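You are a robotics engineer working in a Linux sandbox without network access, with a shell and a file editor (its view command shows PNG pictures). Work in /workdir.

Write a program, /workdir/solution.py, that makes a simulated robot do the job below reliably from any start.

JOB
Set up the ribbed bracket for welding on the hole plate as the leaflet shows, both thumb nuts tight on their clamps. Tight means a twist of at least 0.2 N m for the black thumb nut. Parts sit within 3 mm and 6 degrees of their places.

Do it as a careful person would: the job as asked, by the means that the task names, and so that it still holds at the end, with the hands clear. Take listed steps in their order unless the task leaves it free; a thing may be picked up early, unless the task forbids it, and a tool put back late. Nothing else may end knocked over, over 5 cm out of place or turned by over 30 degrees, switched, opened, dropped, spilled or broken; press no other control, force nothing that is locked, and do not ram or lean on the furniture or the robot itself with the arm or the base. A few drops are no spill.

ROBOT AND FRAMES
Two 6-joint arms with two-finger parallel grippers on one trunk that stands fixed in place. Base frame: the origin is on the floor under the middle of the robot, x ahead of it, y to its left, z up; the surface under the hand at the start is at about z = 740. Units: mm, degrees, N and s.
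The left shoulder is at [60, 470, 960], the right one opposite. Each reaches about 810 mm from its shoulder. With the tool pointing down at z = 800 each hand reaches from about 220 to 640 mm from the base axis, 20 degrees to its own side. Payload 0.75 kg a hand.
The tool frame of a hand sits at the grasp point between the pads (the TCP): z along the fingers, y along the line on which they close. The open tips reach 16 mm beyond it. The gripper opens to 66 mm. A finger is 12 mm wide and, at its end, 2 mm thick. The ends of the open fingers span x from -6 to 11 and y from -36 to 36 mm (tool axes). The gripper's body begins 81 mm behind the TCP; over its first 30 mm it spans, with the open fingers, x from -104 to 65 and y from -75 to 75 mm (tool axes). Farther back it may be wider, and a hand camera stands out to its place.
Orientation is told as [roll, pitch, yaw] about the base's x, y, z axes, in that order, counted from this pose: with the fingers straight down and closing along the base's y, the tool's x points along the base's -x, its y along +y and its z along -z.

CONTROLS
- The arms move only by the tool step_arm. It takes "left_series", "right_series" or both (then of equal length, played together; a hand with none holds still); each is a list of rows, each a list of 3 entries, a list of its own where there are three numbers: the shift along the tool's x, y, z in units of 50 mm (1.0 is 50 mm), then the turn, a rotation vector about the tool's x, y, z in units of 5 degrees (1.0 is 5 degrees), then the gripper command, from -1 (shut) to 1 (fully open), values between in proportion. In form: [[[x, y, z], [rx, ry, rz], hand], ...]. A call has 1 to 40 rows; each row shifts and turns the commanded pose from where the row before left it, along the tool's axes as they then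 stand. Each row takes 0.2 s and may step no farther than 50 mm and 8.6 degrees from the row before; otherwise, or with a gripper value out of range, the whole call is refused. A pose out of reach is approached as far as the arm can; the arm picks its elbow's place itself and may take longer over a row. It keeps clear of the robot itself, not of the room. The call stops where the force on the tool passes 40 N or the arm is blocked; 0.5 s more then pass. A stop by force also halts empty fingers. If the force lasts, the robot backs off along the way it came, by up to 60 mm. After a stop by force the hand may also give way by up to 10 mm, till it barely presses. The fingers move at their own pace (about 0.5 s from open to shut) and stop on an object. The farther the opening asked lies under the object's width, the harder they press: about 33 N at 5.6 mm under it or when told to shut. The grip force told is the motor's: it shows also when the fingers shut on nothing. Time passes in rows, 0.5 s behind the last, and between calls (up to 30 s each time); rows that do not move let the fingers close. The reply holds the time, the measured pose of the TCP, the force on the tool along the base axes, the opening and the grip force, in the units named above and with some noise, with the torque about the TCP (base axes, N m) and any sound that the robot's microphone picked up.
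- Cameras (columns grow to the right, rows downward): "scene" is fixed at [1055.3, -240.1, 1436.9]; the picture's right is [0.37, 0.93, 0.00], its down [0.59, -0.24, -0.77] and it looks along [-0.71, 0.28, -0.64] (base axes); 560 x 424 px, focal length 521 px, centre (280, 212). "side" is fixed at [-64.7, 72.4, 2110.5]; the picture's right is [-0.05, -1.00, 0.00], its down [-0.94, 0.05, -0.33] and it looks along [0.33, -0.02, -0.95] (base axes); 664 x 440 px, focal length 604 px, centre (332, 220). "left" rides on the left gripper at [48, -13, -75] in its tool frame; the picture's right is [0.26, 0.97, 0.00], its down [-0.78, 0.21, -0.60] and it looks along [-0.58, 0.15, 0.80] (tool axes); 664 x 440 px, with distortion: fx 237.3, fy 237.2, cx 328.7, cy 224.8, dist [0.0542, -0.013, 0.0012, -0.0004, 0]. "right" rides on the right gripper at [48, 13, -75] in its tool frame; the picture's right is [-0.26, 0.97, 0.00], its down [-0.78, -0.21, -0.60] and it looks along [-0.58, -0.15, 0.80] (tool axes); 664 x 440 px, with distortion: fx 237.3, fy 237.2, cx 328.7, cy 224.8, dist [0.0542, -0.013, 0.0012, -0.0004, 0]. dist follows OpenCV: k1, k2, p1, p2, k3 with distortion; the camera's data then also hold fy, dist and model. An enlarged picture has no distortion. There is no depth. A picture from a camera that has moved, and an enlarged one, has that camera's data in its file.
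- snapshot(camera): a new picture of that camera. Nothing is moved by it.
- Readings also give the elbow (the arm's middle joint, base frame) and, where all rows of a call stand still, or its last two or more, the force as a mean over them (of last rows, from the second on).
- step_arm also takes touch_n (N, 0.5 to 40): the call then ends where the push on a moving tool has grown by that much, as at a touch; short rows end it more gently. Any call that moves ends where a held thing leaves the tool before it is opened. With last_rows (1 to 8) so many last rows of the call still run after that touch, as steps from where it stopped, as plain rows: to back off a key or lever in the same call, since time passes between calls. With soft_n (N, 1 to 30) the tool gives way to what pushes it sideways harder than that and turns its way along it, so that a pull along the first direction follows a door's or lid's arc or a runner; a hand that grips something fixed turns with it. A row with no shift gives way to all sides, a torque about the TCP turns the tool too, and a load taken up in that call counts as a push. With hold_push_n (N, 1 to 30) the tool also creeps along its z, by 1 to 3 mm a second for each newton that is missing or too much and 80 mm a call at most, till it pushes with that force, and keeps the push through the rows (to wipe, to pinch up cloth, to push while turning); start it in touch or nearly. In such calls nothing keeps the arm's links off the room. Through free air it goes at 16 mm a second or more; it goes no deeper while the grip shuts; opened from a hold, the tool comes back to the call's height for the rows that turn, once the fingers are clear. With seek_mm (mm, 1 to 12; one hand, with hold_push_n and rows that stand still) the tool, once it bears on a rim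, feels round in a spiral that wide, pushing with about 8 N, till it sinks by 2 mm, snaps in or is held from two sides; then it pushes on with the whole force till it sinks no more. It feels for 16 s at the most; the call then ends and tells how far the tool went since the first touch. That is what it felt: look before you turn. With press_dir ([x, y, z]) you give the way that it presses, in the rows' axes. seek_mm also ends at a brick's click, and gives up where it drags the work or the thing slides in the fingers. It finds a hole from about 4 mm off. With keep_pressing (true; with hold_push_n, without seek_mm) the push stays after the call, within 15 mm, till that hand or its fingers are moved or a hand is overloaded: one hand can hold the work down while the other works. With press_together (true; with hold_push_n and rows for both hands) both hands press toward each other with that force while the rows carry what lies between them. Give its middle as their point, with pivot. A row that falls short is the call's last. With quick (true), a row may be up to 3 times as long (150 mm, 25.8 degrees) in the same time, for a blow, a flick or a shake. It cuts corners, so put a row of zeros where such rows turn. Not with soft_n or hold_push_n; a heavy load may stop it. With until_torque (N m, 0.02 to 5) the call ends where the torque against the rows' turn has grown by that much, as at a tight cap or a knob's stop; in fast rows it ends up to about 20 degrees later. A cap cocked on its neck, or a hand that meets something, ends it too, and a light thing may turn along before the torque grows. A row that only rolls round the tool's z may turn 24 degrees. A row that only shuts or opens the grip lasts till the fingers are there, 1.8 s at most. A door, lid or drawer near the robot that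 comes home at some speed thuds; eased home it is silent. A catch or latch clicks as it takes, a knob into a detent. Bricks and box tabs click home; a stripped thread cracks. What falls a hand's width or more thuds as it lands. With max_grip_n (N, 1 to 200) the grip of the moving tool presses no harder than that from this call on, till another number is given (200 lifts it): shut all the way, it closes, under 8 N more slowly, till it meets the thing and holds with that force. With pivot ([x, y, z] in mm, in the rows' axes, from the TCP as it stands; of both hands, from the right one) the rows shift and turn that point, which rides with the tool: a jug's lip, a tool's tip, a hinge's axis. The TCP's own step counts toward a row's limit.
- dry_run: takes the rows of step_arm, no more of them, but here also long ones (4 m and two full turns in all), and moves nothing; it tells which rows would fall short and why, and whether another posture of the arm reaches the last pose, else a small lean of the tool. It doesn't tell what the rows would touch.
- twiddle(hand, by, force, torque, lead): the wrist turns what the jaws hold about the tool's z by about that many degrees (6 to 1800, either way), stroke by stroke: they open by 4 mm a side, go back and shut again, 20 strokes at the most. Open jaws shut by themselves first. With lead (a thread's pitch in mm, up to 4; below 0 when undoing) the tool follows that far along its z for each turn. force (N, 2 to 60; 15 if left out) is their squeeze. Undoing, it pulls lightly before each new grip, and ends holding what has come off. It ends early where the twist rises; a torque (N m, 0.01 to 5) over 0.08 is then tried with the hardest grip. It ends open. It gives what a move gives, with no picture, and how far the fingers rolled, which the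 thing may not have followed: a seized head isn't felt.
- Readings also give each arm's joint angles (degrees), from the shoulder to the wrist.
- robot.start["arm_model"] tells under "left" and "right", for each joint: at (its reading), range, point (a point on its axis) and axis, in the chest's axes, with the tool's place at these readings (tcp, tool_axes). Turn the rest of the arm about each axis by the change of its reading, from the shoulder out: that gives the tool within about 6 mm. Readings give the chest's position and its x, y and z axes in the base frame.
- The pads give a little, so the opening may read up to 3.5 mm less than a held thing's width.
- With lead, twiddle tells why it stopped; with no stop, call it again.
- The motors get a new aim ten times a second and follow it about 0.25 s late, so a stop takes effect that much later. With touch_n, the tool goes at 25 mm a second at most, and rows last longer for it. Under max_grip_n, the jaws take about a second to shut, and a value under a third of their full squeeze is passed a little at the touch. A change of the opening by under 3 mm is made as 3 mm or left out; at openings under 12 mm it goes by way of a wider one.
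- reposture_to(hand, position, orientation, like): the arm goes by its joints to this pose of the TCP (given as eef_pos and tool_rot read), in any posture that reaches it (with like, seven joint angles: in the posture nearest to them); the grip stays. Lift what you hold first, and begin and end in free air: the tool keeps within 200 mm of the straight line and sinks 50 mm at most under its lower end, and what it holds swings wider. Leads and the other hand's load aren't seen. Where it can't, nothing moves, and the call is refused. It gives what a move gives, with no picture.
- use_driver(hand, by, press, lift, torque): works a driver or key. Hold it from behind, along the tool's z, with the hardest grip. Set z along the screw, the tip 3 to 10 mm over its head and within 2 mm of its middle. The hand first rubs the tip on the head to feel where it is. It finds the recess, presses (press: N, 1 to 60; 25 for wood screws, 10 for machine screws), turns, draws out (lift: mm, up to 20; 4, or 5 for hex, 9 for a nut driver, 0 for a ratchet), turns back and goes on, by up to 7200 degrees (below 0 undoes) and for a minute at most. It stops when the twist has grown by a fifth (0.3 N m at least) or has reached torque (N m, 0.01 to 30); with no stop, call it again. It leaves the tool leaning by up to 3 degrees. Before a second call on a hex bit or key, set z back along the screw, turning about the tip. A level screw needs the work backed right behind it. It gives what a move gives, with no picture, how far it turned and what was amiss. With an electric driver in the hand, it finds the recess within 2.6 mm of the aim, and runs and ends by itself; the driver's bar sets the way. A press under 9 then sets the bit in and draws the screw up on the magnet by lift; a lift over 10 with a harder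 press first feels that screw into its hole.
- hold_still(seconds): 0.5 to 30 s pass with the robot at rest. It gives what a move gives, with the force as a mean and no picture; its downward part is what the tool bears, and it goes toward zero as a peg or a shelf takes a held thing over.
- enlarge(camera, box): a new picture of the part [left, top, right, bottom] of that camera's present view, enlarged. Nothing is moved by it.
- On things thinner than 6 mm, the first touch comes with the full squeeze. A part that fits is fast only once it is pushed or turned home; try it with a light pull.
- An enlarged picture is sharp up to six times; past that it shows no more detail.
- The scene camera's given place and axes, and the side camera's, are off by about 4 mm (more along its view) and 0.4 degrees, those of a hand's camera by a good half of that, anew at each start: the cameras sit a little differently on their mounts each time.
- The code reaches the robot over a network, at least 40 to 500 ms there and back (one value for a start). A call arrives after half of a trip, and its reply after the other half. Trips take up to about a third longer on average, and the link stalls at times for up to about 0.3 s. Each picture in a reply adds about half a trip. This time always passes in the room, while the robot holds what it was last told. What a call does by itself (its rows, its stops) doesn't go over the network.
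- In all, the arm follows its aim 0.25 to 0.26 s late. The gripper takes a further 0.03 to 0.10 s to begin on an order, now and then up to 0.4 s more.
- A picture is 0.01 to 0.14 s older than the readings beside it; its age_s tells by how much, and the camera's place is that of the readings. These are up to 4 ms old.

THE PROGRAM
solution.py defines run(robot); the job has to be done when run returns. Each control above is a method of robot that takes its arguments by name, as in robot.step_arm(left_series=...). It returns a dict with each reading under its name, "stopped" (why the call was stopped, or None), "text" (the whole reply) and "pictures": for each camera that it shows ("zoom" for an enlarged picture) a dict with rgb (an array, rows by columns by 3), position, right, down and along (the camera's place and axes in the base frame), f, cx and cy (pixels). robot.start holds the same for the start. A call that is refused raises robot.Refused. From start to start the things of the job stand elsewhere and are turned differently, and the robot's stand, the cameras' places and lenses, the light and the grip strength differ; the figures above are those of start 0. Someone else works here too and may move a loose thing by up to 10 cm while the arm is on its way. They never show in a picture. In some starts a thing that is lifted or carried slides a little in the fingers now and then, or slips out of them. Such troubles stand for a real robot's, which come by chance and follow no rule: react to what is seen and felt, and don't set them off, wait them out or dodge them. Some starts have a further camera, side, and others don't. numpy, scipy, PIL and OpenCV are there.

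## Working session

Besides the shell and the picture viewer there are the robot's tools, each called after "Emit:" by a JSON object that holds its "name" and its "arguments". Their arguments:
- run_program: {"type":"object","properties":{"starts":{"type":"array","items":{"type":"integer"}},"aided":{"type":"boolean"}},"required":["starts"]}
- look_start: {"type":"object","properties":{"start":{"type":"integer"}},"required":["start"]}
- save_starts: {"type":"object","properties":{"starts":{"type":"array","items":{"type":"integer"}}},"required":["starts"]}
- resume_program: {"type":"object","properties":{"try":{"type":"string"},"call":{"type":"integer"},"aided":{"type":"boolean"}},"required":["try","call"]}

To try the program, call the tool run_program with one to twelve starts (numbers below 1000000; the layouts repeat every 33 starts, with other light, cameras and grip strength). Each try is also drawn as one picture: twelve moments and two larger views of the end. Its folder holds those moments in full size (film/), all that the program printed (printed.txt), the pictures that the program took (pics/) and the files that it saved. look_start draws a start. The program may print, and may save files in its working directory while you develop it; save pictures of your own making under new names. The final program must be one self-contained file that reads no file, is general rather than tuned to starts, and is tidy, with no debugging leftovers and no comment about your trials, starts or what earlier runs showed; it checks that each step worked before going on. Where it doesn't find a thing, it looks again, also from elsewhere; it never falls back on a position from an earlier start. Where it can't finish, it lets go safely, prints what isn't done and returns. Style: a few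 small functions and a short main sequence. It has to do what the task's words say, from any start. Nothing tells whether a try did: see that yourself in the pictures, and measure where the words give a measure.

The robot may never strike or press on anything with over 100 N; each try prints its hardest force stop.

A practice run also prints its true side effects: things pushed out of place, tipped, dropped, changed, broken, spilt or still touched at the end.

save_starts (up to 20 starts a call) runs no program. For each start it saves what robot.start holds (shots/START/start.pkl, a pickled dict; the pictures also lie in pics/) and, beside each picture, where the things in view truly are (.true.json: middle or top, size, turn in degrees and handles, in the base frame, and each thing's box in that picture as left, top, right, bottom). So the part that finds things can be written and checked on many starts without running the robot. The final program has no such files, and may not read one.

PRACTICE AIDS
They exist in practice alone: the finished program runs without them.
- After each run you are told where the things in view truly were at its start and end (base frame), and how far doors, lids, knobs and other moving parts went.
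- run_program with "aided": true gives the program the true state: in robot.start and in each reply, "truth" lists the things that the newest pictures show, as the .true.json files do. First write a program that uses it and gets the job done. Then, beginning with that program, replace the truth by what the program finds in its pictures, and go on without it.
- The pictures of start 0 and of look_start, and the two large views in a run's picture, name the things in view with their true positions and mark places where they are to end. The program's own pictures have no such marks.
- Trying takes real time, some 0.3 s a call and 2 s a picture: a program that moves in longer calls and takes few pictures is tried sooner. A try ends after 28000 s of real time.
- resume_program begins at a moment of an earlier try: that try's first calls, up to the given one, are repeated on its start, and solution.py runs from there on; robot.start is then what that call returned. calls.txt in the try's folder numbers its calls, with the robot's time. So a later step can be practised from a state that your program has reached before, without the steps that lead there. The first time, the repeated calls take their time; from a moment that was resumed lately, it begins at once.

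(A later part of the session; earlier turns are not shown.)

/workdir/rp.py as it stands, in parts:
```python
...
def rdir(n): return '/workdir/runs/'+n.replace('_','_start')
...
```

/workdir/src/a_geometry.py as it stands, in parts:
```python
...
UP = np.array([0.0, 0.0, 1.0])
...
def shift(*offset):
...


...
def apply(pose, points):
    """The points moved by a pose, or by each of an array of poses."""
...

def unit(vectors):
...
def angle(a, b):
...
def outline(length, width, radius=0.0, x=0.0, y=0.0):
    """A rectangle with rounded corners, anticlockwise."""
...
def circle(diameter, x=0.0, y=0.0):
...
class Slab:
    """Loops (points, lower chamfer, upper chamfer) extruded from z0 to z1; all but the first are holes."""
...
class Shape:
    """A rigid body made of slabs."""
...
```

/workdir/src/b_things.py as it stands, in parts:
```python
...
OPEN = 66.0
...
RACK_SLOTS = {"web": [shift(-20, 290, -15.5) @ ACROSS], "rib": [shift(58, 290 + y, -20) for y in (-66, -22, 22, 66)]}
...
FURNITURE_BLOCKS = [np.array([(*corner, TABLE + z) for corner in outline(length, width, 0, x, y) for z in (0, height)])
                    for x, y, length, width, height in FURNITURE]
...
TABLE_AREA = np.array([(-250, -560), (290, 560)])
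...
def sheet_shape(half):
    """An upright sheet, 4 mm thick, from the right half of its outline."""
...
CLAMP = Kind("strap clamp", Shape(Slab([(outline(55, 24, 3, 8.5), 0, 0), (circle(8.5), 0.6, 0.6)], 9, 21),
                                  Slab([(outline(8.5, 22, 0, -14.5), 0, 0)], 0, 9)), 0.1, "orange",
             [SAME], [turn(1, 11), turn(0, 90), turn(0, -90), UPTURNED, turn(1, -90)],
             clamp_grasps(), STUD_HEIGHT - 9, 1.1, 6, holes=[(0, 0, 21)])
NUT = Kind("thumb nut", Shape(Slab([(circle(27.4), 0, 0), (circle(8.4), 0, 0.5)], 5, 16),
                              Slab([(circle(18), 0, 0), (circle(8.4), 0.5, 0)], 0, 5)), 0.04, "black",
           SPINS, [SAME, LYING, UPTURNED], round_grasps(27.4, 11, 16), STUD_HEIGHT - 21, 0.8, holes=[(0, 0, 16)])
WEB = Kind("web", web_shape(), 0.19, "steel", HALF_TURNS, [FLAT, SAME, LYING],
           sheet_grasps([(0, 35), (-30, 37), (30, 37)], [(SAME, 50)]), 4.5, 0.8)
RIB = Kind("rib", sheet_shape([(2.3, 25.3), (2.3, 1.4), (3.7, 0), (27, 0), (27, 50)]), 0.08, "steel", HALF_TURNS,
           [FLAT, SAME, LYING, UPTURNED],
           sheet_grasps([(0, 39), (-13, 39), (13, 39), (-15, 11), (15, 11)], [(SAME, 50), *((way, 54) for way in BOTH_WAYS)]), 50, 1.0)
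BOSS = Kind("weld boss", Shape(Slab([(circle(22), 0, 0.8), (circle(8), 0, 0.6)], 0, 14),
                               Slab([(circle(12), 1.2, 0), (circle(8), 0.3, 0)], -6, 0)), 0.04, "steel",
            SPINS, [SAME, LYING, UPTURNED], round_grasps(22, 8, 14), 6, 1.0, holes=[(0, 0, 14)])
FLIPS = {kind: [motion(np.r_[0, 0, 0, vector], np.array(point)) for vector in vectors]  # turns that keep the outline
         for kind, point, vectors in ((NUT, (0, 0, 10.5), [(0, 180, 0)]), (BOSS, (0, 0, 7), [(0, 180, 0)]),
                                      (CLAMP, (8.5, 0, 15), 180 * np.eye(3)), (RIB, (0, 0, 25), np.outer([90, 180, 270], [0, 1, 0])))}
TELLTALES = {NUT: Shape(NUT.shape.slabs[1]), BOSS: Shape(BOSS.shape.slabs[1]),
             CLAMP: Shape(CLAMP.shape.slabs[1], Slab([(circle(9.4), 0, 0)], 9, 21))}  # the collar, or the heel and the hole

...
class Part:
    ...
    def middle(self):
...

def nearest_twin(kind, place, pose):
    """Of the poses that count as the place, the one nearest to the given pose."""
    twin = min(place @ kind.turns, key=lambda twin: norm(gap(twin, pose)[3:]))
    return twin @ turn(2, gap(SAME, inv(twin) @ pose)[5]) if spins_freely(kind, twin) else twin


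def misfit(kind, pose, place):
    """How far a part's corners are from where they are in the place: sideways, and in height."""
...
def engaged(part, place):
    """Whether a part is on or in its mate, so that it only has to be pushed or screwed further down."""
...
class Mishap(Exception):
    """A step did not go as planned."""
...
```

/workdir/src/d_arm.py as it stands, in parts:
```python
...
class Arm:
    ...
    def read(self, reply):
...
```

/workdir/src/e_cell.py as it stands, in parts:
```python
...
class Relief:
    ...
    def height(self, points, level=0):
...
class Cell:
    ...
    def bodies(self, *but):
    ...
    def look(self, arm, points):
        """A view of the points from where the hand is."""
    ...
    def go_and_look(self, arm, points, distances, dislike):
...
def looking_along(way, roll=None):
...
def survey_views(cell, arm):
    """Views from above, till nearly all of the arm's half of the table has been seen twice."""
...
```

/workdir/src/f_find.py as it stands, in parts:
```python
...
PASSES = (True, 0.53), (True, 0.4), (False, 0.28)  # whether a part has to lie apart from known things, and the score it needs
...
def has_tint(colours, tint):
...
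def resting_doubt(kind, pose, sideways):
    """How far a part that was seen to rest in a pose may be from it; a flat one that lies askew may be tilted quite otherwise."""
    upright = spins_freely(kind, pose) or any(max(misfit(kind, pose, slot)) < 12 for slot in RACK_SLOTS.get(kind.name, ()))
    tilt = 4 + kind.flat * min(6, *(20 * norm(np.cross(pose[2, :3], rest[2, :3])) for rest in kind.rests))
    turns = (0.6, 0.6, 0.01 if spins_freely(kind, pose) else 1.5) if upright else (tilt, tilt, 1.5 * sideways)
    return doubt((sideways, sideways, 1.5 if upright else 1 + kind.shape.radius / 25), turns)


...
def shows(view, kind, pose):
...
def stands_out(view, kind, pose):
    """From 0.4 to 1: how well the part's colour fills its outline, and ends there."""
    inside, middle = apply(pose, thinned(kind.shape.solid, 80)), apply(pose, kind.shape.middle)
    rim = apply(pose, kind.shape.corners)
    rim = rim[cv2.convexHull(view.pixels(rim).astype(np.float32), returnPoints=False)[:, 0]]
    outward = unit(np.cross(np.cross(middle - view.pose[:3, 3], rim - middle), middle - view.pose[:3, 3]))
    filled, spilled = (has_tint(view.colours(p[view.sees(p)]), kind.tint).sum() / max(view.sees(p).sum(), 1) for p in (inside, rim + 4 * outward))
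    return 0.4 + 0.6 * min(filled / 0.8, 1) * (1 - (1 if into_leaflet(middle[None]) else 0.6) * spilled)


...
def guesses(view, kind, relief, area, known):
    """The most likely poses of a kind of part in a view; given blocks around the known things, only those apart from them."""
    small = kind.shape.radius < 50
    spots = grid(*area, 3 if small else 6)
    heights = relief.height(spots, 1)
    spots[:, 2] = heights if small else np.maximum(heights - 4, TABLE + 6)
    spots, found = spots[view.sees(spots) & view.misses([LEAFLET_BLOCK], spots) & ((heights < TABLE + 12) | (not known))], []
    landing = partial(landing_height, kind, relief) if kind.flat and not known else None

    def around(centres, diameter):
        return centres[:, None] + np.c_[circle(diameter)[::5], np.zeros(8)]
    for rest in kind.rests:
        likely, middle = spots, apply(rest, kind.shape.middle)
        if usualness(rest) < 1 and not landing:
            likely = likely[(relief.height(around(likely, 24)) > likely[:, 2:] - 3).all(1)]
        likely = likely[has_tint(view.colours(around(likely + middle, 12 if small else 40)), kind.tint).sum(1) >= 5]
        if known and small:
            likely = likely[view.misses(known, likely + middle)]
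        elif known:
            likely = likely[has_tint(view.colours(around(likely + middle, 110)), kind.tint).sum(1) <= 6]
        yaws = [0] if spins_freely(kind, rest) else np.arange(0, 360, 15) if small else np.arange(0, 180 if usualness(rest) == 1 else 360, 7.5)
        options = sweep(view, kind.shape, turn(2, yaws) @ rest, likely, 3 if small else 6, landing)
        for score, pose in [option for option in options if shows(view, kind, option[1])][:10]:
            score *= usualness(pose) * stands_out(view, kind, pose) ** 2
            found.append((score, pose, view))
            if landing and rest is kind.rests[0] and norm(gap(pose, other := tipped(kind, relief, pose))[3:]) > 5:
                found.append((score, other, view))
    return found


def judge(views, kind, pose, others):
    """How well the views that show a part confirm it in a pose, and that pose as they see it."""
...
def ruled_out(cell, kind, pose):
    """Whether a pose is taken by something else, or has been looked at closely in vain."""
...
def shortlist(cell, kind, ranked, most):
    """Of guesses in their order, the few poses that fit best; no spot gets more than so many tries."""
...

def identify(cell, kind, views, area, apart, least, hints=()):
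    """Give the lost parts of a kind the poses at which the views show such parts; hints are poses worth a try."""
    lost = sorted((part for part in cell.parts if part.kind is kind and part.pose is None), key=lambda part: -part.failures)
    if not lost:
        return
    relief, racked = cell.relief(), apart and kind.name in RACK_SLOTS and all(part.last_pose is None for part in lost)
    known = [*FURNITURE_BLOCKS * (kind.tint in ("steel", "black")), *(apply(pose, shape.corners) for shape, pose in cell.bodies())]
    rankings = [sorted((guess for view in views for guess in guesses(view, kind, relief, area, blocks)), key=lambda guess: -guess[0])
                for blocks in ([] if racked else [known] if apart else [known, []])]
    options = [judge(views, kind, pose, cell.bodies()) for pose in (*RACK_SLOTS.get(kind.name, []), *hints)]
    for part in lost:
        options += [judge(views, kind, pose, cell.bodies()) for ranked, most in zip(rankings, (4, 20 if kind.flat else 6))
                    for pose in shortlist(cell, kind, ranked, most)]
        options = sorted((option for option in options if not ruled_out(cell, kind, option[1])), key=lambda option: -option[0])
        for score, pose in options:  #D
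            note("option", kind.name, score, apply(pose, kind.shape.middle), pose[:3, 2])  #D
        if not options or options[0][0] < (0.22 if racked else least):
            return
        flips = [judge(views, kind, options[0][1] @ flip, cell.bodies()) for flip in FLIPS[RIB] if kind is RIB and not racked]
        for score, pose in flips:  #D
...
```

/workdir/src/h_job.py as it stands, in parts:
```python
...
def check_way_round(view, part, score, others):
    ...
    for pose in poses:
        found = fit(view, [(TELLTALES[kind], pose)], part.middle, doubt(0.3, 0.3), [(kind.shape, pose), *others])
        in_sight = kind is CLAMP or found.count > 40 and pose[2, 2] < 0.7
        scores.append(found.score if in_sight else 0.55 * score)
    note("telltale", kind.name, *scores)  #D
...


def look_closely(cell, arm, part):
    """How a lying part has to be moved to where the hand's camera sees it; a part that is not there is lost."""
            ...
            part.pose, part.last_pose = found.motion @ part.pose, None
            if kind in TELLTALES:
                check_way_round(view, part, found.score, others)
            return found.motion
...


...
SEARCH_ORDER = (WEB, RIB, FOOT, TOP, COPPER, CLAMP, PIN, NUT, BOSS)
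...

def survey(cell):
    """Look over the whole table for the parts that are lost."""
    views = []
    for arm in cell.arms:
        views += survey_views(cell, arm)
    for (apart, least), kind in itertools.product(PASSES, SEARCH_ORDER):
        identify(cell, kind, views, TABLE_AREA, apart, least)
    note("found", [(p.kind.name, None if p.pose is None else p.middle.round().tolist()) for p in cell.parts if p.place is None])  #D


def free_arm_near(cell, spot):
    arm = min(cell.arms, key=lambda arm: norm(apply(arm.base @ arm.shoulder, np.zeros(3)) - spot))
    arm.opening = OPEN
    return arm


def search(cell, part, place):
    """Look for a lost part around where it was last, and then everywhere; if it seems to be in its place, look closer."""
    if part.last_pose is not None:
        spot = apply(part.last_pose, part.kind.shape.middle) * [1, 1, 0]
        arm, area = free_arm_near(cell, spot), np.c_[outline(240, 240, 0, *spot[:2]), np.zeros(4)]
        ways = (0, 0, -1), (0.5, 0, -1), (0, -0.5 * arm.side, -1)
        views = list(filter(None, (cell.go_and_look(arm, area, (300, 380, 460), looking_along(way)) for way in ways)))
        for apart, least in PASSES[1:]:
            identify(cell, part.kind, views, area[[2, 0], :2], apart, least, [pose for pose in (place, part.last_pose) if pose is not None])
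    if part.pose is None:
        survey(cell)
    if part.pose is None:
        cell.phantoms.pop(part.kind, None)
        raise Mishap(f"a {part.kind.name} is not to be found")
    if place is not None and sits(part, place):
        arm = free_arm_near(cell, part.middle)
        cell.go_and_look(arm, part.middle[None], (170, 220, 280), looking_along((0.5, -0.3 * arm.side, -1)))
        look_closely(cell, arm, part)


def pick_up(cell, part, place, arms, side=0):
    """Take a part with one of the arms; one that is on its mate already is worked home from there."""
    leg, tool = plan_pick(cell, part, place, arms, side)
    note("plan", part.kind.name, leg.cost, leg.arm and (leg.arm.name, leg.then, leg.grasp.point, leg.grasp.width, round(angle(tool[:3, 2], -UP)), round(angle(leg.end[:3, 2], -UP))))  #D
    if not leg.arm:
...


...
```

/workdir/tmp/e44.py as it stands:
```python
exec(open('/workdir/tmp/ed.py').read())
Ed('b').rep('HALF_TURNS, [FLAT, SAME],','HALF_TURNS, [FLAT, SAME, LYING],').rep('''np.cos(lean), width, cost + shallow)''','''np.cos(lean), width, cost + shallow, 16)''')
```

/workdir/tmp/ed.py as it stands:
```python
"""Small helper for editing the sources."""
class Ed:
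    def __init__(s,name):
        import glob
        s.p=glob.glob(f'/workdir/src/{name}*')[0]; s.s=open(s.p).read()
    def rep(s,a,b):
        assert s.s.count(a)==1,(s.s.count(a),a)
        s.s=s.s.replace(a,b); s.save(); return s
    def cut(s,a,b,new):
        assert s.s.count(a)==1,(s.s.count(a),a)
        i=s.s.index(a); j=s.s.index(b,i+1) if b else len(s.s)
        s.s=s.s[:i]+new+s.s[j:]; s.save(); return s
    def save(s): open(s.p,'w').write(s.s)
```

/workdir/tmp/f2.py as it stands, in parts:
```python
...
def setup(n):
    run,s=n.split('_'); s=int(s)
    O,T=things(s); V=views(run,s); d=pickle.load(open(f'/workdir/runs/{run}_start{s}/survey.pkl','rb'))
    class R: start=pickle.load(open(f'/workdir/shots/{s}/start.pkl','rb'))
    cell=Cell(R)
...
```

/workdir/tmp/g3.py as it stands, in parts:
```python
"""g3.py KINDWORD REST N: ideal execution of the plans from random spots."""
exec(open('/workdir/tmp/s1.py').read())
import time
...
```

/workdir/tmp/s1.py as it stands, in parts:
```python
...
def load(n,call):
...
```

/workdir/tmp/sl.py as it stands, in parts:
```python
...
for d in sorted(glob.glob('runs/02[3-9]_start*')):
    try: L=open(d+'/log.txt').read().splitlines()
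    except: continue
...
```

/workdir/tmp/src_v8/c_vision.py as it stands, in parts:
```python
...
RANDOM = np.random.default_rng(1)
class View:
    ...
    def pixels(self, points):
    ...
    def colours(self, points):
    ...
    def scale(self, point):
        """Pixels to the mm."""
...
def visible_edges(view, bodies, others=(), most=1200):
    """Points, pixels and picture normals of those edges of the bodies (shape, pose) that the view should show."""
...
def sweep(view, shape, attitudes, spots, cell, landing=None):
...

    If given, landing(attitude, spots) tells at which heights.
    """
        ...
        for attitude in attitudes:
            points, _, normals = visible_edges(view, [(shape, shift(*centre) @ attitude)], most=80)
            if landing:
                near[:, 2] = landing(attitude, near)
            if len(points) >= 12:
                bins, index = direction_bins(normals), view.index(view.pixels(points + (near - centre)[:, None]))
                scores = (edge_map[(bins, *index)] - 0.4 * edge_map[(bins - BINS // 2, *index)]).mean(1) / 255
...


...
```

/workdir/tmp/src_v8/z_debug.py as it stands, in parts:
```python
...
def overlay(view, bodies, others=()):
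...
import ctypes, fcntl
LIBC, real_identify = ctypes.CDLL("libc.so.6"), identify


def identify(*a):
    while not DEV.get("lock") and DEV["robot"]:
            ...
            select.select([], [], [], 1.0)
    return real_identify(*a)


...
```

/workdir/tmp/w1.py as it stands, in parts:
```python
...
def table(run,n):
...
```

View /workdir/tmp/a.png

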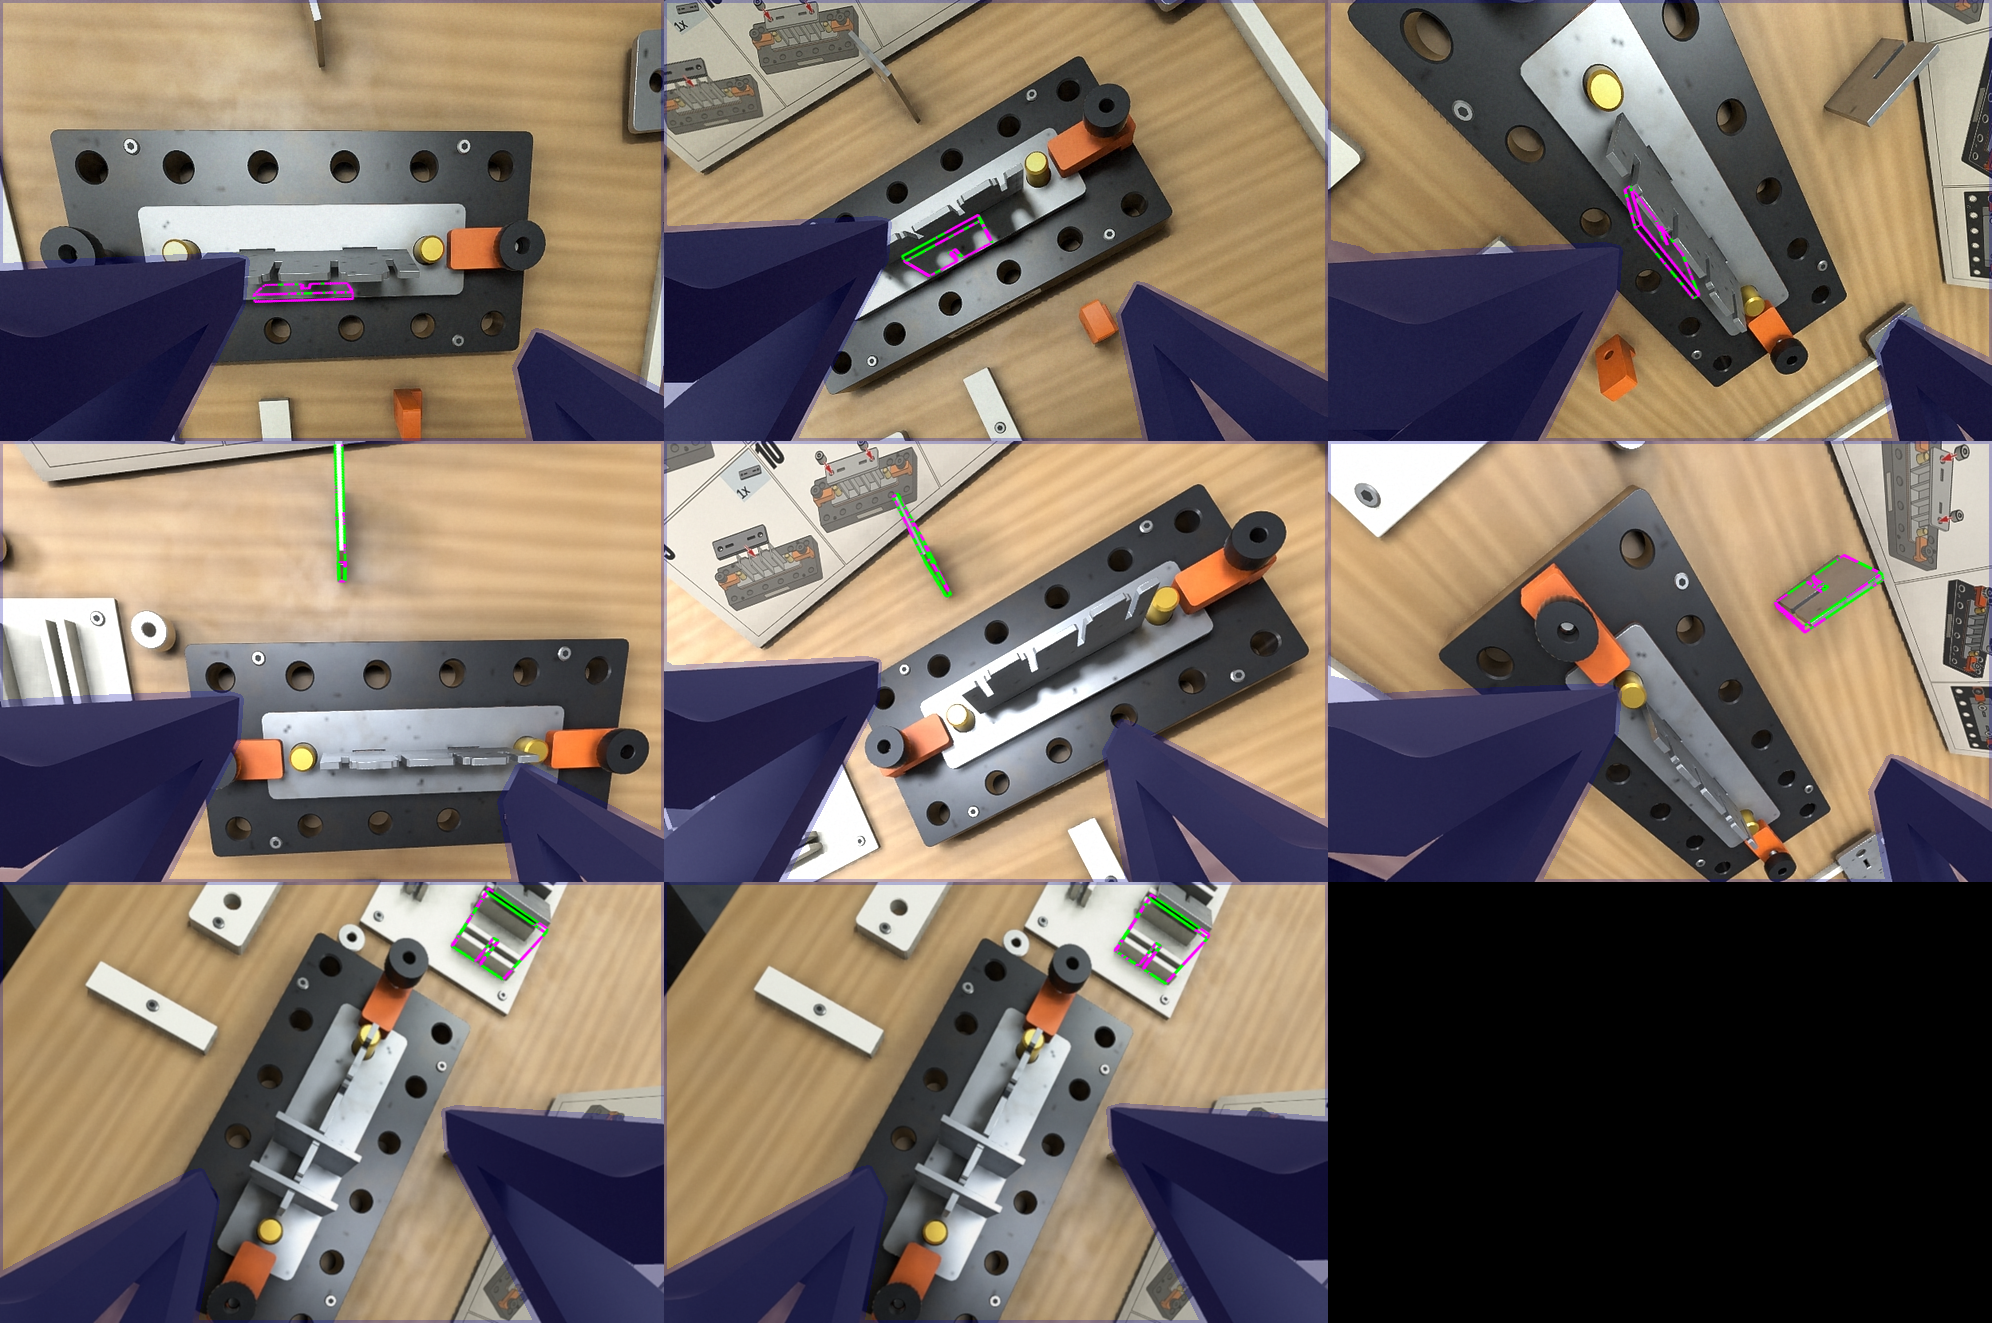

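```bash
cd /workdir && export OMP_NUM_THREADS=1 && cat > tmp/e45.py <<'E'
exec(open('/workdir/tmp/ed.py').read())
e=Ed('c')
e.rep('''            if len(points) >= 12:
                bins, index''','''            if len(points) >= 12 and min(cv2.minAreaRect(pixels.astype(np.float32))[1]) > 12 * view.scale(centre):
                bins, index''')
e.rep('''            points, _, normals = visible_edges(view, [(shape, shift(*centre) @ attitude)], most=80)''','''            points, pixels, normals = visible_edges(view, [(shape, shift(*centre) @ attitude)], most=80)''')
e.rep('''    If given, landing(attitude, spots) tells at which heights.''','''    If given, landing(attitude, spots) tells at which heights. A shape that would be seen edge-on is left out.''')
e=Ed('b')
e.rep('''TELLTALES = {NUT: Shape(NUT.shape.slabs[1]), BOSS: Shape(BOSS.shape.slabs[1]),
             CLAMP: Shape(CLAMP.shape.slabs[1], Slab([(circle(9.4), 0, 0)], 9, 21))}  # the collar, or the heel and the hole''',
'''TELLTALES = {NUT: Shape(NUT.shape.slabs[1]), BOSS: Shape(BOSS.shape.slabs[1]), RIB: sheet_shape([(2.3, 0), (2.3, 25.3)]),
             CLAMP: Shape(CLAMP.shape.slabs[1], Slab([(circle(9.4), 0, 0)], 9, 21))}  # a collar, the slot, the heel and the hole''')
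e.rep('''def nearest_twin(kind''','''def on_edge(kind, pose):
    return kind in (WEB, RIB) and abs(pose[2, 1]) < 0.5


def in_rack(kind, pose):
    return any(max(misfit(kind, pose, slot)) < 12 for slot in RACK_SLOTS.get(kind.name, ()))


def nearest_twin(kind''')
e=Ed('f')
e.rep('''any(max(misfit(kind, pose, slot)) < 12 for slot in RACK_SLOTS.get(kind.name, ()))''','in_rack(kind, pose)')
e.rep('''    """From 0.4 to 1: how well the part's colour fills its outline, and ends there."""
''','''    """From 0.4 to 1: how well the part's colour fills its outline, and ends there; a sheet on edge mirrors the table."""
    if on_edge(kind, pose):
        return 0.85
''')
e.rep('''        likely = likely[has_tint(view.colours(around(likely + middle, 12 if small else 40)), kind.tint).sum(1) >= 5]
''','''        if not on_edge(kind, rest):
            likely = likely[has_tint(view.colours(around(likely + middle, 12 if small else 40)), kind.tint).sum(1) >= 5]
''')
e.cut('def identify(',None,'''def sightings(cell, kind, views, area, apart, least, hints=()):
    """The best score and pose at which the views show a lost part of the kind, time after time; hints are poses worth a try."""
    racked = apart and kind.name in RACK_SLOTS and all(part.last_pose is None for part in cell.parts if part.kind is kind)
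    known = [*FURNITURE_BLOCKS * (kind.tint in ("steel", "black")), *(apply(pose, shape.corners) for shape, pose in cell.bodies())]
    rankings = [sorted((guess for view in views for guess in guesses(view, kind, cell.relief(), area, blocks)), key=lambda guess: -guess[0])
                for blocks in ([] if racked else [known] if apart else [known, []])]
    options = [judge(views, kind, pose, cell.bodies()) for pose in (*RACK_SLOTS.get(kind.name, []), *hints)]
    while True:
        options += [judge(views, kind, pose, cell.bodies()) for ranked, most in zip(rankings, (4, 20 if kind.flat else 6))
                    for pose in shortlist(cell, kind, ranked, most)]
        options = sorted((option for option in options if not ruled_out(cell, kind, option[1])), key=lambda option: -option[0])
        for score, pose in options[:8]:  #D
            note("option", kind.name, score, apply(pose, kind.shape.middle), pose[:3, 2])  #D
        if not options or options[0][0] < (0.22 if racked else least):
            return
        yield options[0]
''')
e=Ed('h')
e.cut('def survey(cell)','def pick_up','''def survey(cell):
    """Look over the whole table for all the parts."""
    views = [view for arm in cell.arms for view in survey_views(cell, arm)]
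    for (apart, least), kind in itertools.product(PASSES, SEARCH_ORDER):
        lost = [part for part in cell.parts if part.kind is kind and part.pose is None]
        for part, (_, pose) in zip(lost, sightings(cell, kind, views, TABLE_AREA, apart, least)):
            part.pose = pose
    note("found", [(p.kind.name, None if p.pose is None else p.middle.round().tolist()) for p in cell.parts if p.place is None])  #D


def free_arm_near(cell, spot):
    arm = min(cell.arms, key=lambda arm: norm(apply(arm.base @ arm.shoulder, np.zeros(3)) - spot))
    arm.opening = OPEN
    return arm


def inspect(cell, part):
    """Look closely at a part from some open side; at a sheet from its face, or in the rack from above."""
    arm, relief, side = free_arm_near(cell, part.middle), cell.relief(part), np.r_[circle(1.2)[RANDOM.integers(40)], 0]
    if part.kind in (WEB, RIB):
        side = part.pose[:3, 1] * [0.8, 0.8, 0] * (not in_rack(part.kind, part.pose))

    def dislike(rays, q):
        sight = part.middle - rays[:, None] * np.arange(20, 100, 10)[:, None]
        askew = np.minimum(angle(rays, unit(side - UP)), angle(rays, unit(-side - UP)))
        return askew / 8 + 4 * (relief.height(sight) > sight[..., 2]).any(1)
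    if cell.go_and_look(arm, part.middle[None], np.array([150, 200, 260]) + part.kind.shape.radius, dislike):
        look_closely(cell, arm, part)


def search_views(cell, part):
    """Views of the area around where a lost part was last, and then of the whole table."""
    views = []
    if part.last_pose is not None:
        spot = apply(part.last_pose, part.kind.shape.middle) * [1, 1, 0]
        arm, area = free_arm_near(cell, spot), np.c_[outline(300, 300, 0, *spot[:2]), np.zeros(4)]
        ways = (0, 0, -1), (0.5, 0, -1), (0, -0.5 * arm.side, -1)
        views += filter(None, (cell.go_and_look(arm, area, (320, 390, 460), looking_along(way)) for way in ways))
        yield views, area[[2, 0], :2]
    yield views + [view for arm in cell.arms for view in survey_views(cell, arm)], TABLE_AREA


def search(cell, part, place):
    """Find a lost part; what is not seen clearly, or seems to be in its place already, has to bear a close look."""
    hints = [pose for pose in (place, part.last_pose) if pose is not None]
    for views, area in search_views(cell, part):
        for apart, least in PASSES[1:]:
            for score, part.pose in itertools.islice(sightings(cell, part.kind, views, area, apart, least, hints), 3):
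                if score < 0.55 or part.kind is RIB or engaged(part, place):
                    with suppress(Mishap):
                        inspect(cell, part)
                if part.pose is not None:
                    return
    cell.phantoms.pop(part.kind, None)
    raise Mishap(f"a {part.kind.name} is not to be found")


''')
e.rep('''        in_sight = kind is CLAMP or found.count > 40 and pose[2, 2] < 0.7
''','''        in_sight = kind in (CLAMP, RIB) or found.count > 40 and pose[2, 2] < 0.7
''')
e.rep('''            if kind in TELLTALES:
''','''            if kind in FLIPS and (kind is not RIB or abs(unit(view.pose[:3, 3] - part.middle) @ part.pose[:3, 1]) > 0.4):
''')
e=Ed('z')
e.rep('''LIBC, real_identify = ctypes.CDLL("libc.so.6"), identify''','''LIBC, real_guesses = ctypes.CDLL("libc.so.6"), guesses''')
e.rep('def identify(*a):','def guesses(*a):').rep('return real_identify(*a)','return real_guesses(*a)')
E
python3 tmp/e45.py; cat > tmp/s2.py <<'E'
exec(open('/workdir/tmp/s1.py').read())
ims=[]
for a in sys.argv[1:]:
    n,call=a.split(':'); cell,V,kind,d=load(n,int(call))
    part=[p for p in cell.parts if p.kind is kind and p.pose is None][0]
    area=np.array(d['area'])+np.array([[-30],[30]])*(len(V)<5)
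    tr=[l for l in open(rdir(n)+'/log.txt') if 'MISHAP' in l and int(l[1:].split()[0])<=int(call)][-1]
    print(a,'truth',tr[tr.find('<'):].strip())
    for apart,least in PASSES[1:]:
        opts=[]; t0=time.process_time()
        def note(w,name,*a): opts.append(a)
        for score,part.pose in sightings(cell,kind,V,area,apart,least,d['hints']): break
        print('  ',apart,f'{time.process_time()-t0:.1f}s',*[f'{o[0]:.2f} {o[1].round()} {o[2].round(1)} |' for o in opts[:5]],flush=True)
        if part.pose is not None: break
    if part.pose is not None: ims+=[overlay(v,[part.body]) for v in V if shows(v,kind,part.pose)][:3]
while len(ims)%3: ims.append(ims[0]*0)
if ims: cv2.imwrite(os.environ.get('OUT','/workdir/tmp/a.png'),np.vstack([np.hstack(ims[i:i+3]) for i in range(0,len(ims),3)]))
E
(OUT=tmp/b.png python3 tmp/s2.py 031_40:580 031_52:707 031_51:564 > tmp/o1.txt 2>&1 &) ; python3 tmp/s2.py 031_40:533 031_50:374 031_52:638 031_56:395 031_40:723 2>&1 | cut -c1-330; sleep 100; cat tmp/o1.txt
```

```text
031_40:533 truth <[58, 356, 5] y0.0 t0> <[58, 312, 5] y0.0 t0> <[58, 268, 5] y0.0 t0> <[136, -8, 2] y104.0 t90>
   True 6.8s 0.51 [136.  -8.   2.] [-1.  -0.2 -0. ] | 0.46 [137.  -7.   2.] [1.  0.2 0. ] | 0.45 [136.  -8.   3.] [ 0. -0.  1.] | 0.36 [-77.   8.   5.] [-0.  -0.1  1. ] | 0.34 [-76.   3.  -6.] [ 0.  -1.  -0.1] |
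031_50:374 truth <[58, 356, 5] y0.0 t0> <[58, 312, 5] y0.0 t0> <[58, 268, 5] y0.0 t0> <[136, 45, 2] y-99.0 t90>
   True 6.7s 0.56 [137.  45.   2.] [ 1. -0.  0.] | 0.56 [137.  45.   2.] [ 1. -0.  0.] | 0.52 [136.  45.   2.] [-1.  0. -0.] | 0.30 [ 57. 223.   8.] [0. 0. 1.] | 0.25 [-76. -80.  -5.] [-0.  0.  1.] |
031_52:638 truth <[151, 49, 11] y-1.0 t55> <[65, 281, -7] y0.0 t64> <[1, -17, 34] y0.0 t0> <[1, -49, 34] y180.0 t0>
   True 7.3s 0.36 [ 56. 219.   5.] [0. 0. 1.] | 0.32 [-72.  89. -19.] [-0. -0.  1.] | 0.30 [ 57. 266.   2.] [-0. -0.  1.] | 0.27 [-74.  88.  -9.] [-0.1 -0.1  1. ] | 0.26 [-73.  13. -10.] [-0.  0.  1.] |
   False 34.1s 0.36 [ 56. 219.   5.] [0. 0. 1.] | 0.34 [ -1. -34.  83.] [-0.  -0.1  1. ] | 0.33 [120.  24.   2.] [-0. -0.  1.] | 0.33 [120.  24.   2.] [-0. -0.  1.] | 0.31 [ -2. -33.  83.] [ 0.  -0.1  1. ] |
Traceback (most recent call last):
  File "/workdir/tmp/s2.py", line 4, in <module>
    n,call=a.split(':'); cell,V,kind,d=load(n,int(call))
                                       ~~~~^^^^^^^^^^^^^
  File "<string>", line 5, in load
  File "<string>", line 7, in setup
  File "<string>", line 8, in things
  File "/workdir/tmp/lay.py", line 13, in truth
    for t in json.load(open(f'/workdir/shots/{s}/pics/000_{c}.true.json'))['things']: T[t['name'],tuple(t['centre'])]=t
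                       ~~~~^^^^^^^^^^^^^^^^^^^^^^^^^^^^^^^^^^^^^^^^^^^^^^
FileNotFoundError: [Errno 2] No such file or directory: '/workdir/shots/56/pics/000_scene.true.json'
031_40:580 truth <[58, 356, 5] y0.0 t0> <[58, 312, 5] y0.0 t0> <[58, 268, 5] y0.0 t0> <[136, -8, 2] y104.0 t90>
   True 58.0s 0.58 [136.  -8.   1.] [-1.  -0.2  0. ] | 0.54 [136.  -8.   1.] [-1.  -0.2 -0. ] | 0.51 [136.  -7.   3.] [-0. -0.  1.] | 0.40 [136.  -6.   3.] [-0.  -0.1  1. ] | 0.40 [ 184. -161.   14.] [-0.2 -0.   1. ] |
031_52:707 truth <[126, 49, 2] y122.0 t90> <[65, 281, -7] y0.0 t64> <[1, -17, 34] y0.0 t0> <[1, -49, 34] y180.0 t0>
   True 54.5s 0.54 [125.  49.   1.] [-1.  0. -0.] | 0.53 [125.  49.   1.] [-1.  0.  0.] | 0.48 [125.  49.   1.] [-1.  0. -0.] | 0.41 [ 57. 222.  -9.] [ 0. -0.  1.] | 0.40 [-74.  19. -12.] [-0.1 -0.   1. ] |
```

```bash
cd /workdir && export OMP_NUM_THREADS=1 && sed -i "s/O,T=things(s); V=views(run,s)/O,T=things(s%33); V=views(run,s)/; s#shots/{s}/start.pkl#shots/{s if s<53 else s%33}/start.pkl#" tmp/f2.py && cat tmp/o1.txt | tail -3; (OUT=tmp/b.png python3 tmp/s2.py 031_52:576 031_40:637 031_40:876 031_51:515 031_51:701 031_52:453 031_52:525 > tmp/o1.txt 2>&1 &) ; python3 tmp/s2.py 031_56:395 031_40:723 031_51:786 031_40:96 2>&1 | cut -c1-330; sleep 60; cat tmp/o1.txt
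```

```text
   True 58.0s 0.58 [136.  -8.   1.] [-1.  -0.2  0. ] | 0.54 [136.  -8.   1.] [-1.  -0.2 -0. ] | 0.51 [136.  -7.   3.] [-0. -0.  1.] | 0.40 [136.  -6.   3.] [-0.  -0.1  1. ] | 0.40 [ 184. -161.   14.] [-0.2 -0.   1. ] |
031_52:707 truth <[126, 49, 2] y122.0 t90> <[65, 281, -7] y0.0 t64> <[1, -17, 34] y0.0 t0> <[1, -49, 34] y180.0 t0>
   True 54.5s 0.54 [125.  49.   1.] [-1.  0. -0.] | 0.53 [125.  49.   1.] [-1.  0.  0.] | 0.48 [125.  49.   1.] [-1.  0. -0.] | 0.41 [ 57. 222.  -9.] [ 0. -0.  1.] | 0.40 [-74.  19. -12.] [-0.1 -0.   1. ] |
031_56:395 truth <[19, 85, 36] y-90.0 t6>
   True 6.8s 0.29 [19. 78. 82.] [-0.  0.  1.] | 0.26 [ 72. -40.   3.] [-0.2 -0.1  1. ] | 0.25 [ 45. 210.  46.] [-1.   0.  -0.1] | 0.25 [70.  3.  6.] [-0.2 -0.   1. ] | 0.23 [-77.  61.  16.] [-0.  0.  1.] |
   False 20.2s 0.53 [20. 84. 36.] [-0.   0.1  1. ] | 0.53 [20. 84. 36.] [-0.   0.1  1. ] | 0.52 [20. 84. 36.] [-0.   0.1  1. ] | 0.41 [-25. -29.  35.] [0.2 0.  1. ] | 0.40 [20. 85. 34.] [-0. -0.  1.] |
031_40:723 truth <[58, 356, 5] y0.0 t0> <[130, -23, 0] y-2.0 t180> <[62, 290, -5] y0.0 t90> <[139, -7, 2] y-69.0 t90>
   True 6.8s 0.52 [138.  -7.   2.] [-1.  -0.3 -0. ] | 0.46 [139.  -7.   2.] [ 1.   0.3 -0. ] | 0.38 [141. -13.  -1.] [-0.  0.  1.] | 0.35 [-76.   7.  -3.] [ 0. -1. -0.] | 0.35 [-133.   21.  -22.] [-0. -0.  1.] |
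031_51:786 truth <[-207, 237, -14] y-169.0 t44> <[1, -59, 69] y-143.0 t0>
   True 1.8s 0.23 [-211.  243.  -13.] [0. 0. 1.] | 0.21 [-211.  241.  -15.] [-0. -0. -1.] | 0.20 [-211.  241.   -7.] [ 0.9 -0.5  0.1] | 0.17 [-257.  205.  -13.] [-0.  -1.   0.1] | 0.17 [-257.  208.  -13.] [-0.   1.  -0.1] |
   False 4.9s 0.30 [-324.  296.  117.] [-0.  -1.  -0.2] | 0.25 [-68. 112.  14.] [-0. -0.  1.] | 0.23 [-211.  243.  -13.] [0. 0. 1.] | 0.23 [-128.  120.  -21.] [ 1.  -0.1 -0.1] | 0.23 [-211.  243.  -13.] [0. 0. 1.] |
031_40:96 truth <[-3, -70, 21] y-4.0 t15> <[-91, 171, 1] y-149.0 t0>
   True 0.4s 0.23 [ -2. -77.   3.] [-0. -0.  1.] | 0.21 [ -2. -78.  48.] [0. 0. 1.] |
   False 1.7s 0.37 [ -5. -64.  19.] [-0.  0.  1.] | 0.36 [ -5. -64.  19.] [-0. -0.  1.] | 0.35 [ -5. -64.  19.] [-0.  0.  1.] | 0.35 [ -5. -64.  19.] [-0.  0.  1.] | 0.32 [ -3. -58.   5.] [ 0.1 -1.   0.1] |
031_52:576 truth <[58, 356, 5] y0.0 t0> <[65, 281, -7] y0.0 t64> <[1, -17, 34] y0.0 t0> <[1, -49, 34] y180.0 t0>
   True 9.3s 0.39 [ 62. 307.   3.] [-0.  0.  1.] | 0.39 [ 57. 229.   3.] [-0.  0.  1.] | 0.34 [ 59. 306.  68.] [-0. -0.  1.] | 0.31 [-55. 271.   3.] [-0.   0.1  1. ] | 0.31 [-55. 268.   3.] [-0.   0.1  1. ] |
   False 35.9s 0.51 [-17. 306.  18.] [0.2 0.  1. ] | 0.51 [-17. 304.  17.] [0.2 0.  1. ] | 0.47 [ 50. 237.  18.] [-0.   0.2  1. ] | 0.46 [-23. 295.  -6.] [0. 1. 0.] | 0.45 [-16. 306.  21.] [-0. -1. -0.] |
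031_40:637 truth <[58, 356, 5] y0.0 t0> <[58, 314, 5] y0.0 t7> <[62, 288, 2] y0.0 t70> <[136, -8, 2] y101.0 t90>
   True 8.2s 0.60 [ 57. 318.   5.] [ 0. -0.  1.] | 0.48 [ 60. 262.   3.] [-0. -0.  1.] | 0.40 [ 57. 223.  -4.] [-0. -0.  1.] | 0.38 [ 62. 263.  26.] [-0. -0.  1.] | 0.36 [207. 132.   3.] [-0.   0.1  1. ] |
031_40:876 truth <[58, 356, 5] y0.0 t0> <[130, -23, 0] y-2.0 t180> <[62, 19, 27] y77.0 t90> <[139, -7, 2] y-69.0 t90>
   True 6.2s 0.57 [139.  -7.  -0.] [-1.  -0.3  0. ] | 0.56 [130. -23.  -1.] [0. 0. 1.] | 0.55 [130. -23.  -1.] [0. 0. 1.] | 0.51 [129. -22.  -1.] [-0. -0. -1.] | 0.26 [-78.  10.   8.] [-0.1  0.   1. ] |
031_51:515 truth <[58, 356, 5] y0.0 t0> <[58, 312, 5] y0.0 t0> <[58, 268, 5] y0.0 t0> <[64, 11, 2] y-122.0 t91>
   True 6.6s 0.27 [173.  36.  -7.] [0. 0. 1.] | 0.26 [173.  35.  -7.] [0.1 0.1 1. ] | 0.26 [  1. -48.  34.] [-0. -0.  1.] | 0.26 [80.  1. -9.] [0.1 0.  1. ] | 0.24 [ 165. -124.   -9.] [0. 0. 1.] |
   False 31.0s 0.27 [173.  36.  -6.] [0.  0.1 1. ] | 0.27 [80.  0. -8.] [0. 0. 1.] | 0.26 [80.  0. -8.] [0. 0. 1.] | 0.25 [ 55. 226.   7.] [-0.  0.  1.] | 0.25 [  1. -48.  34.] [-0. -0.  1.] |
```

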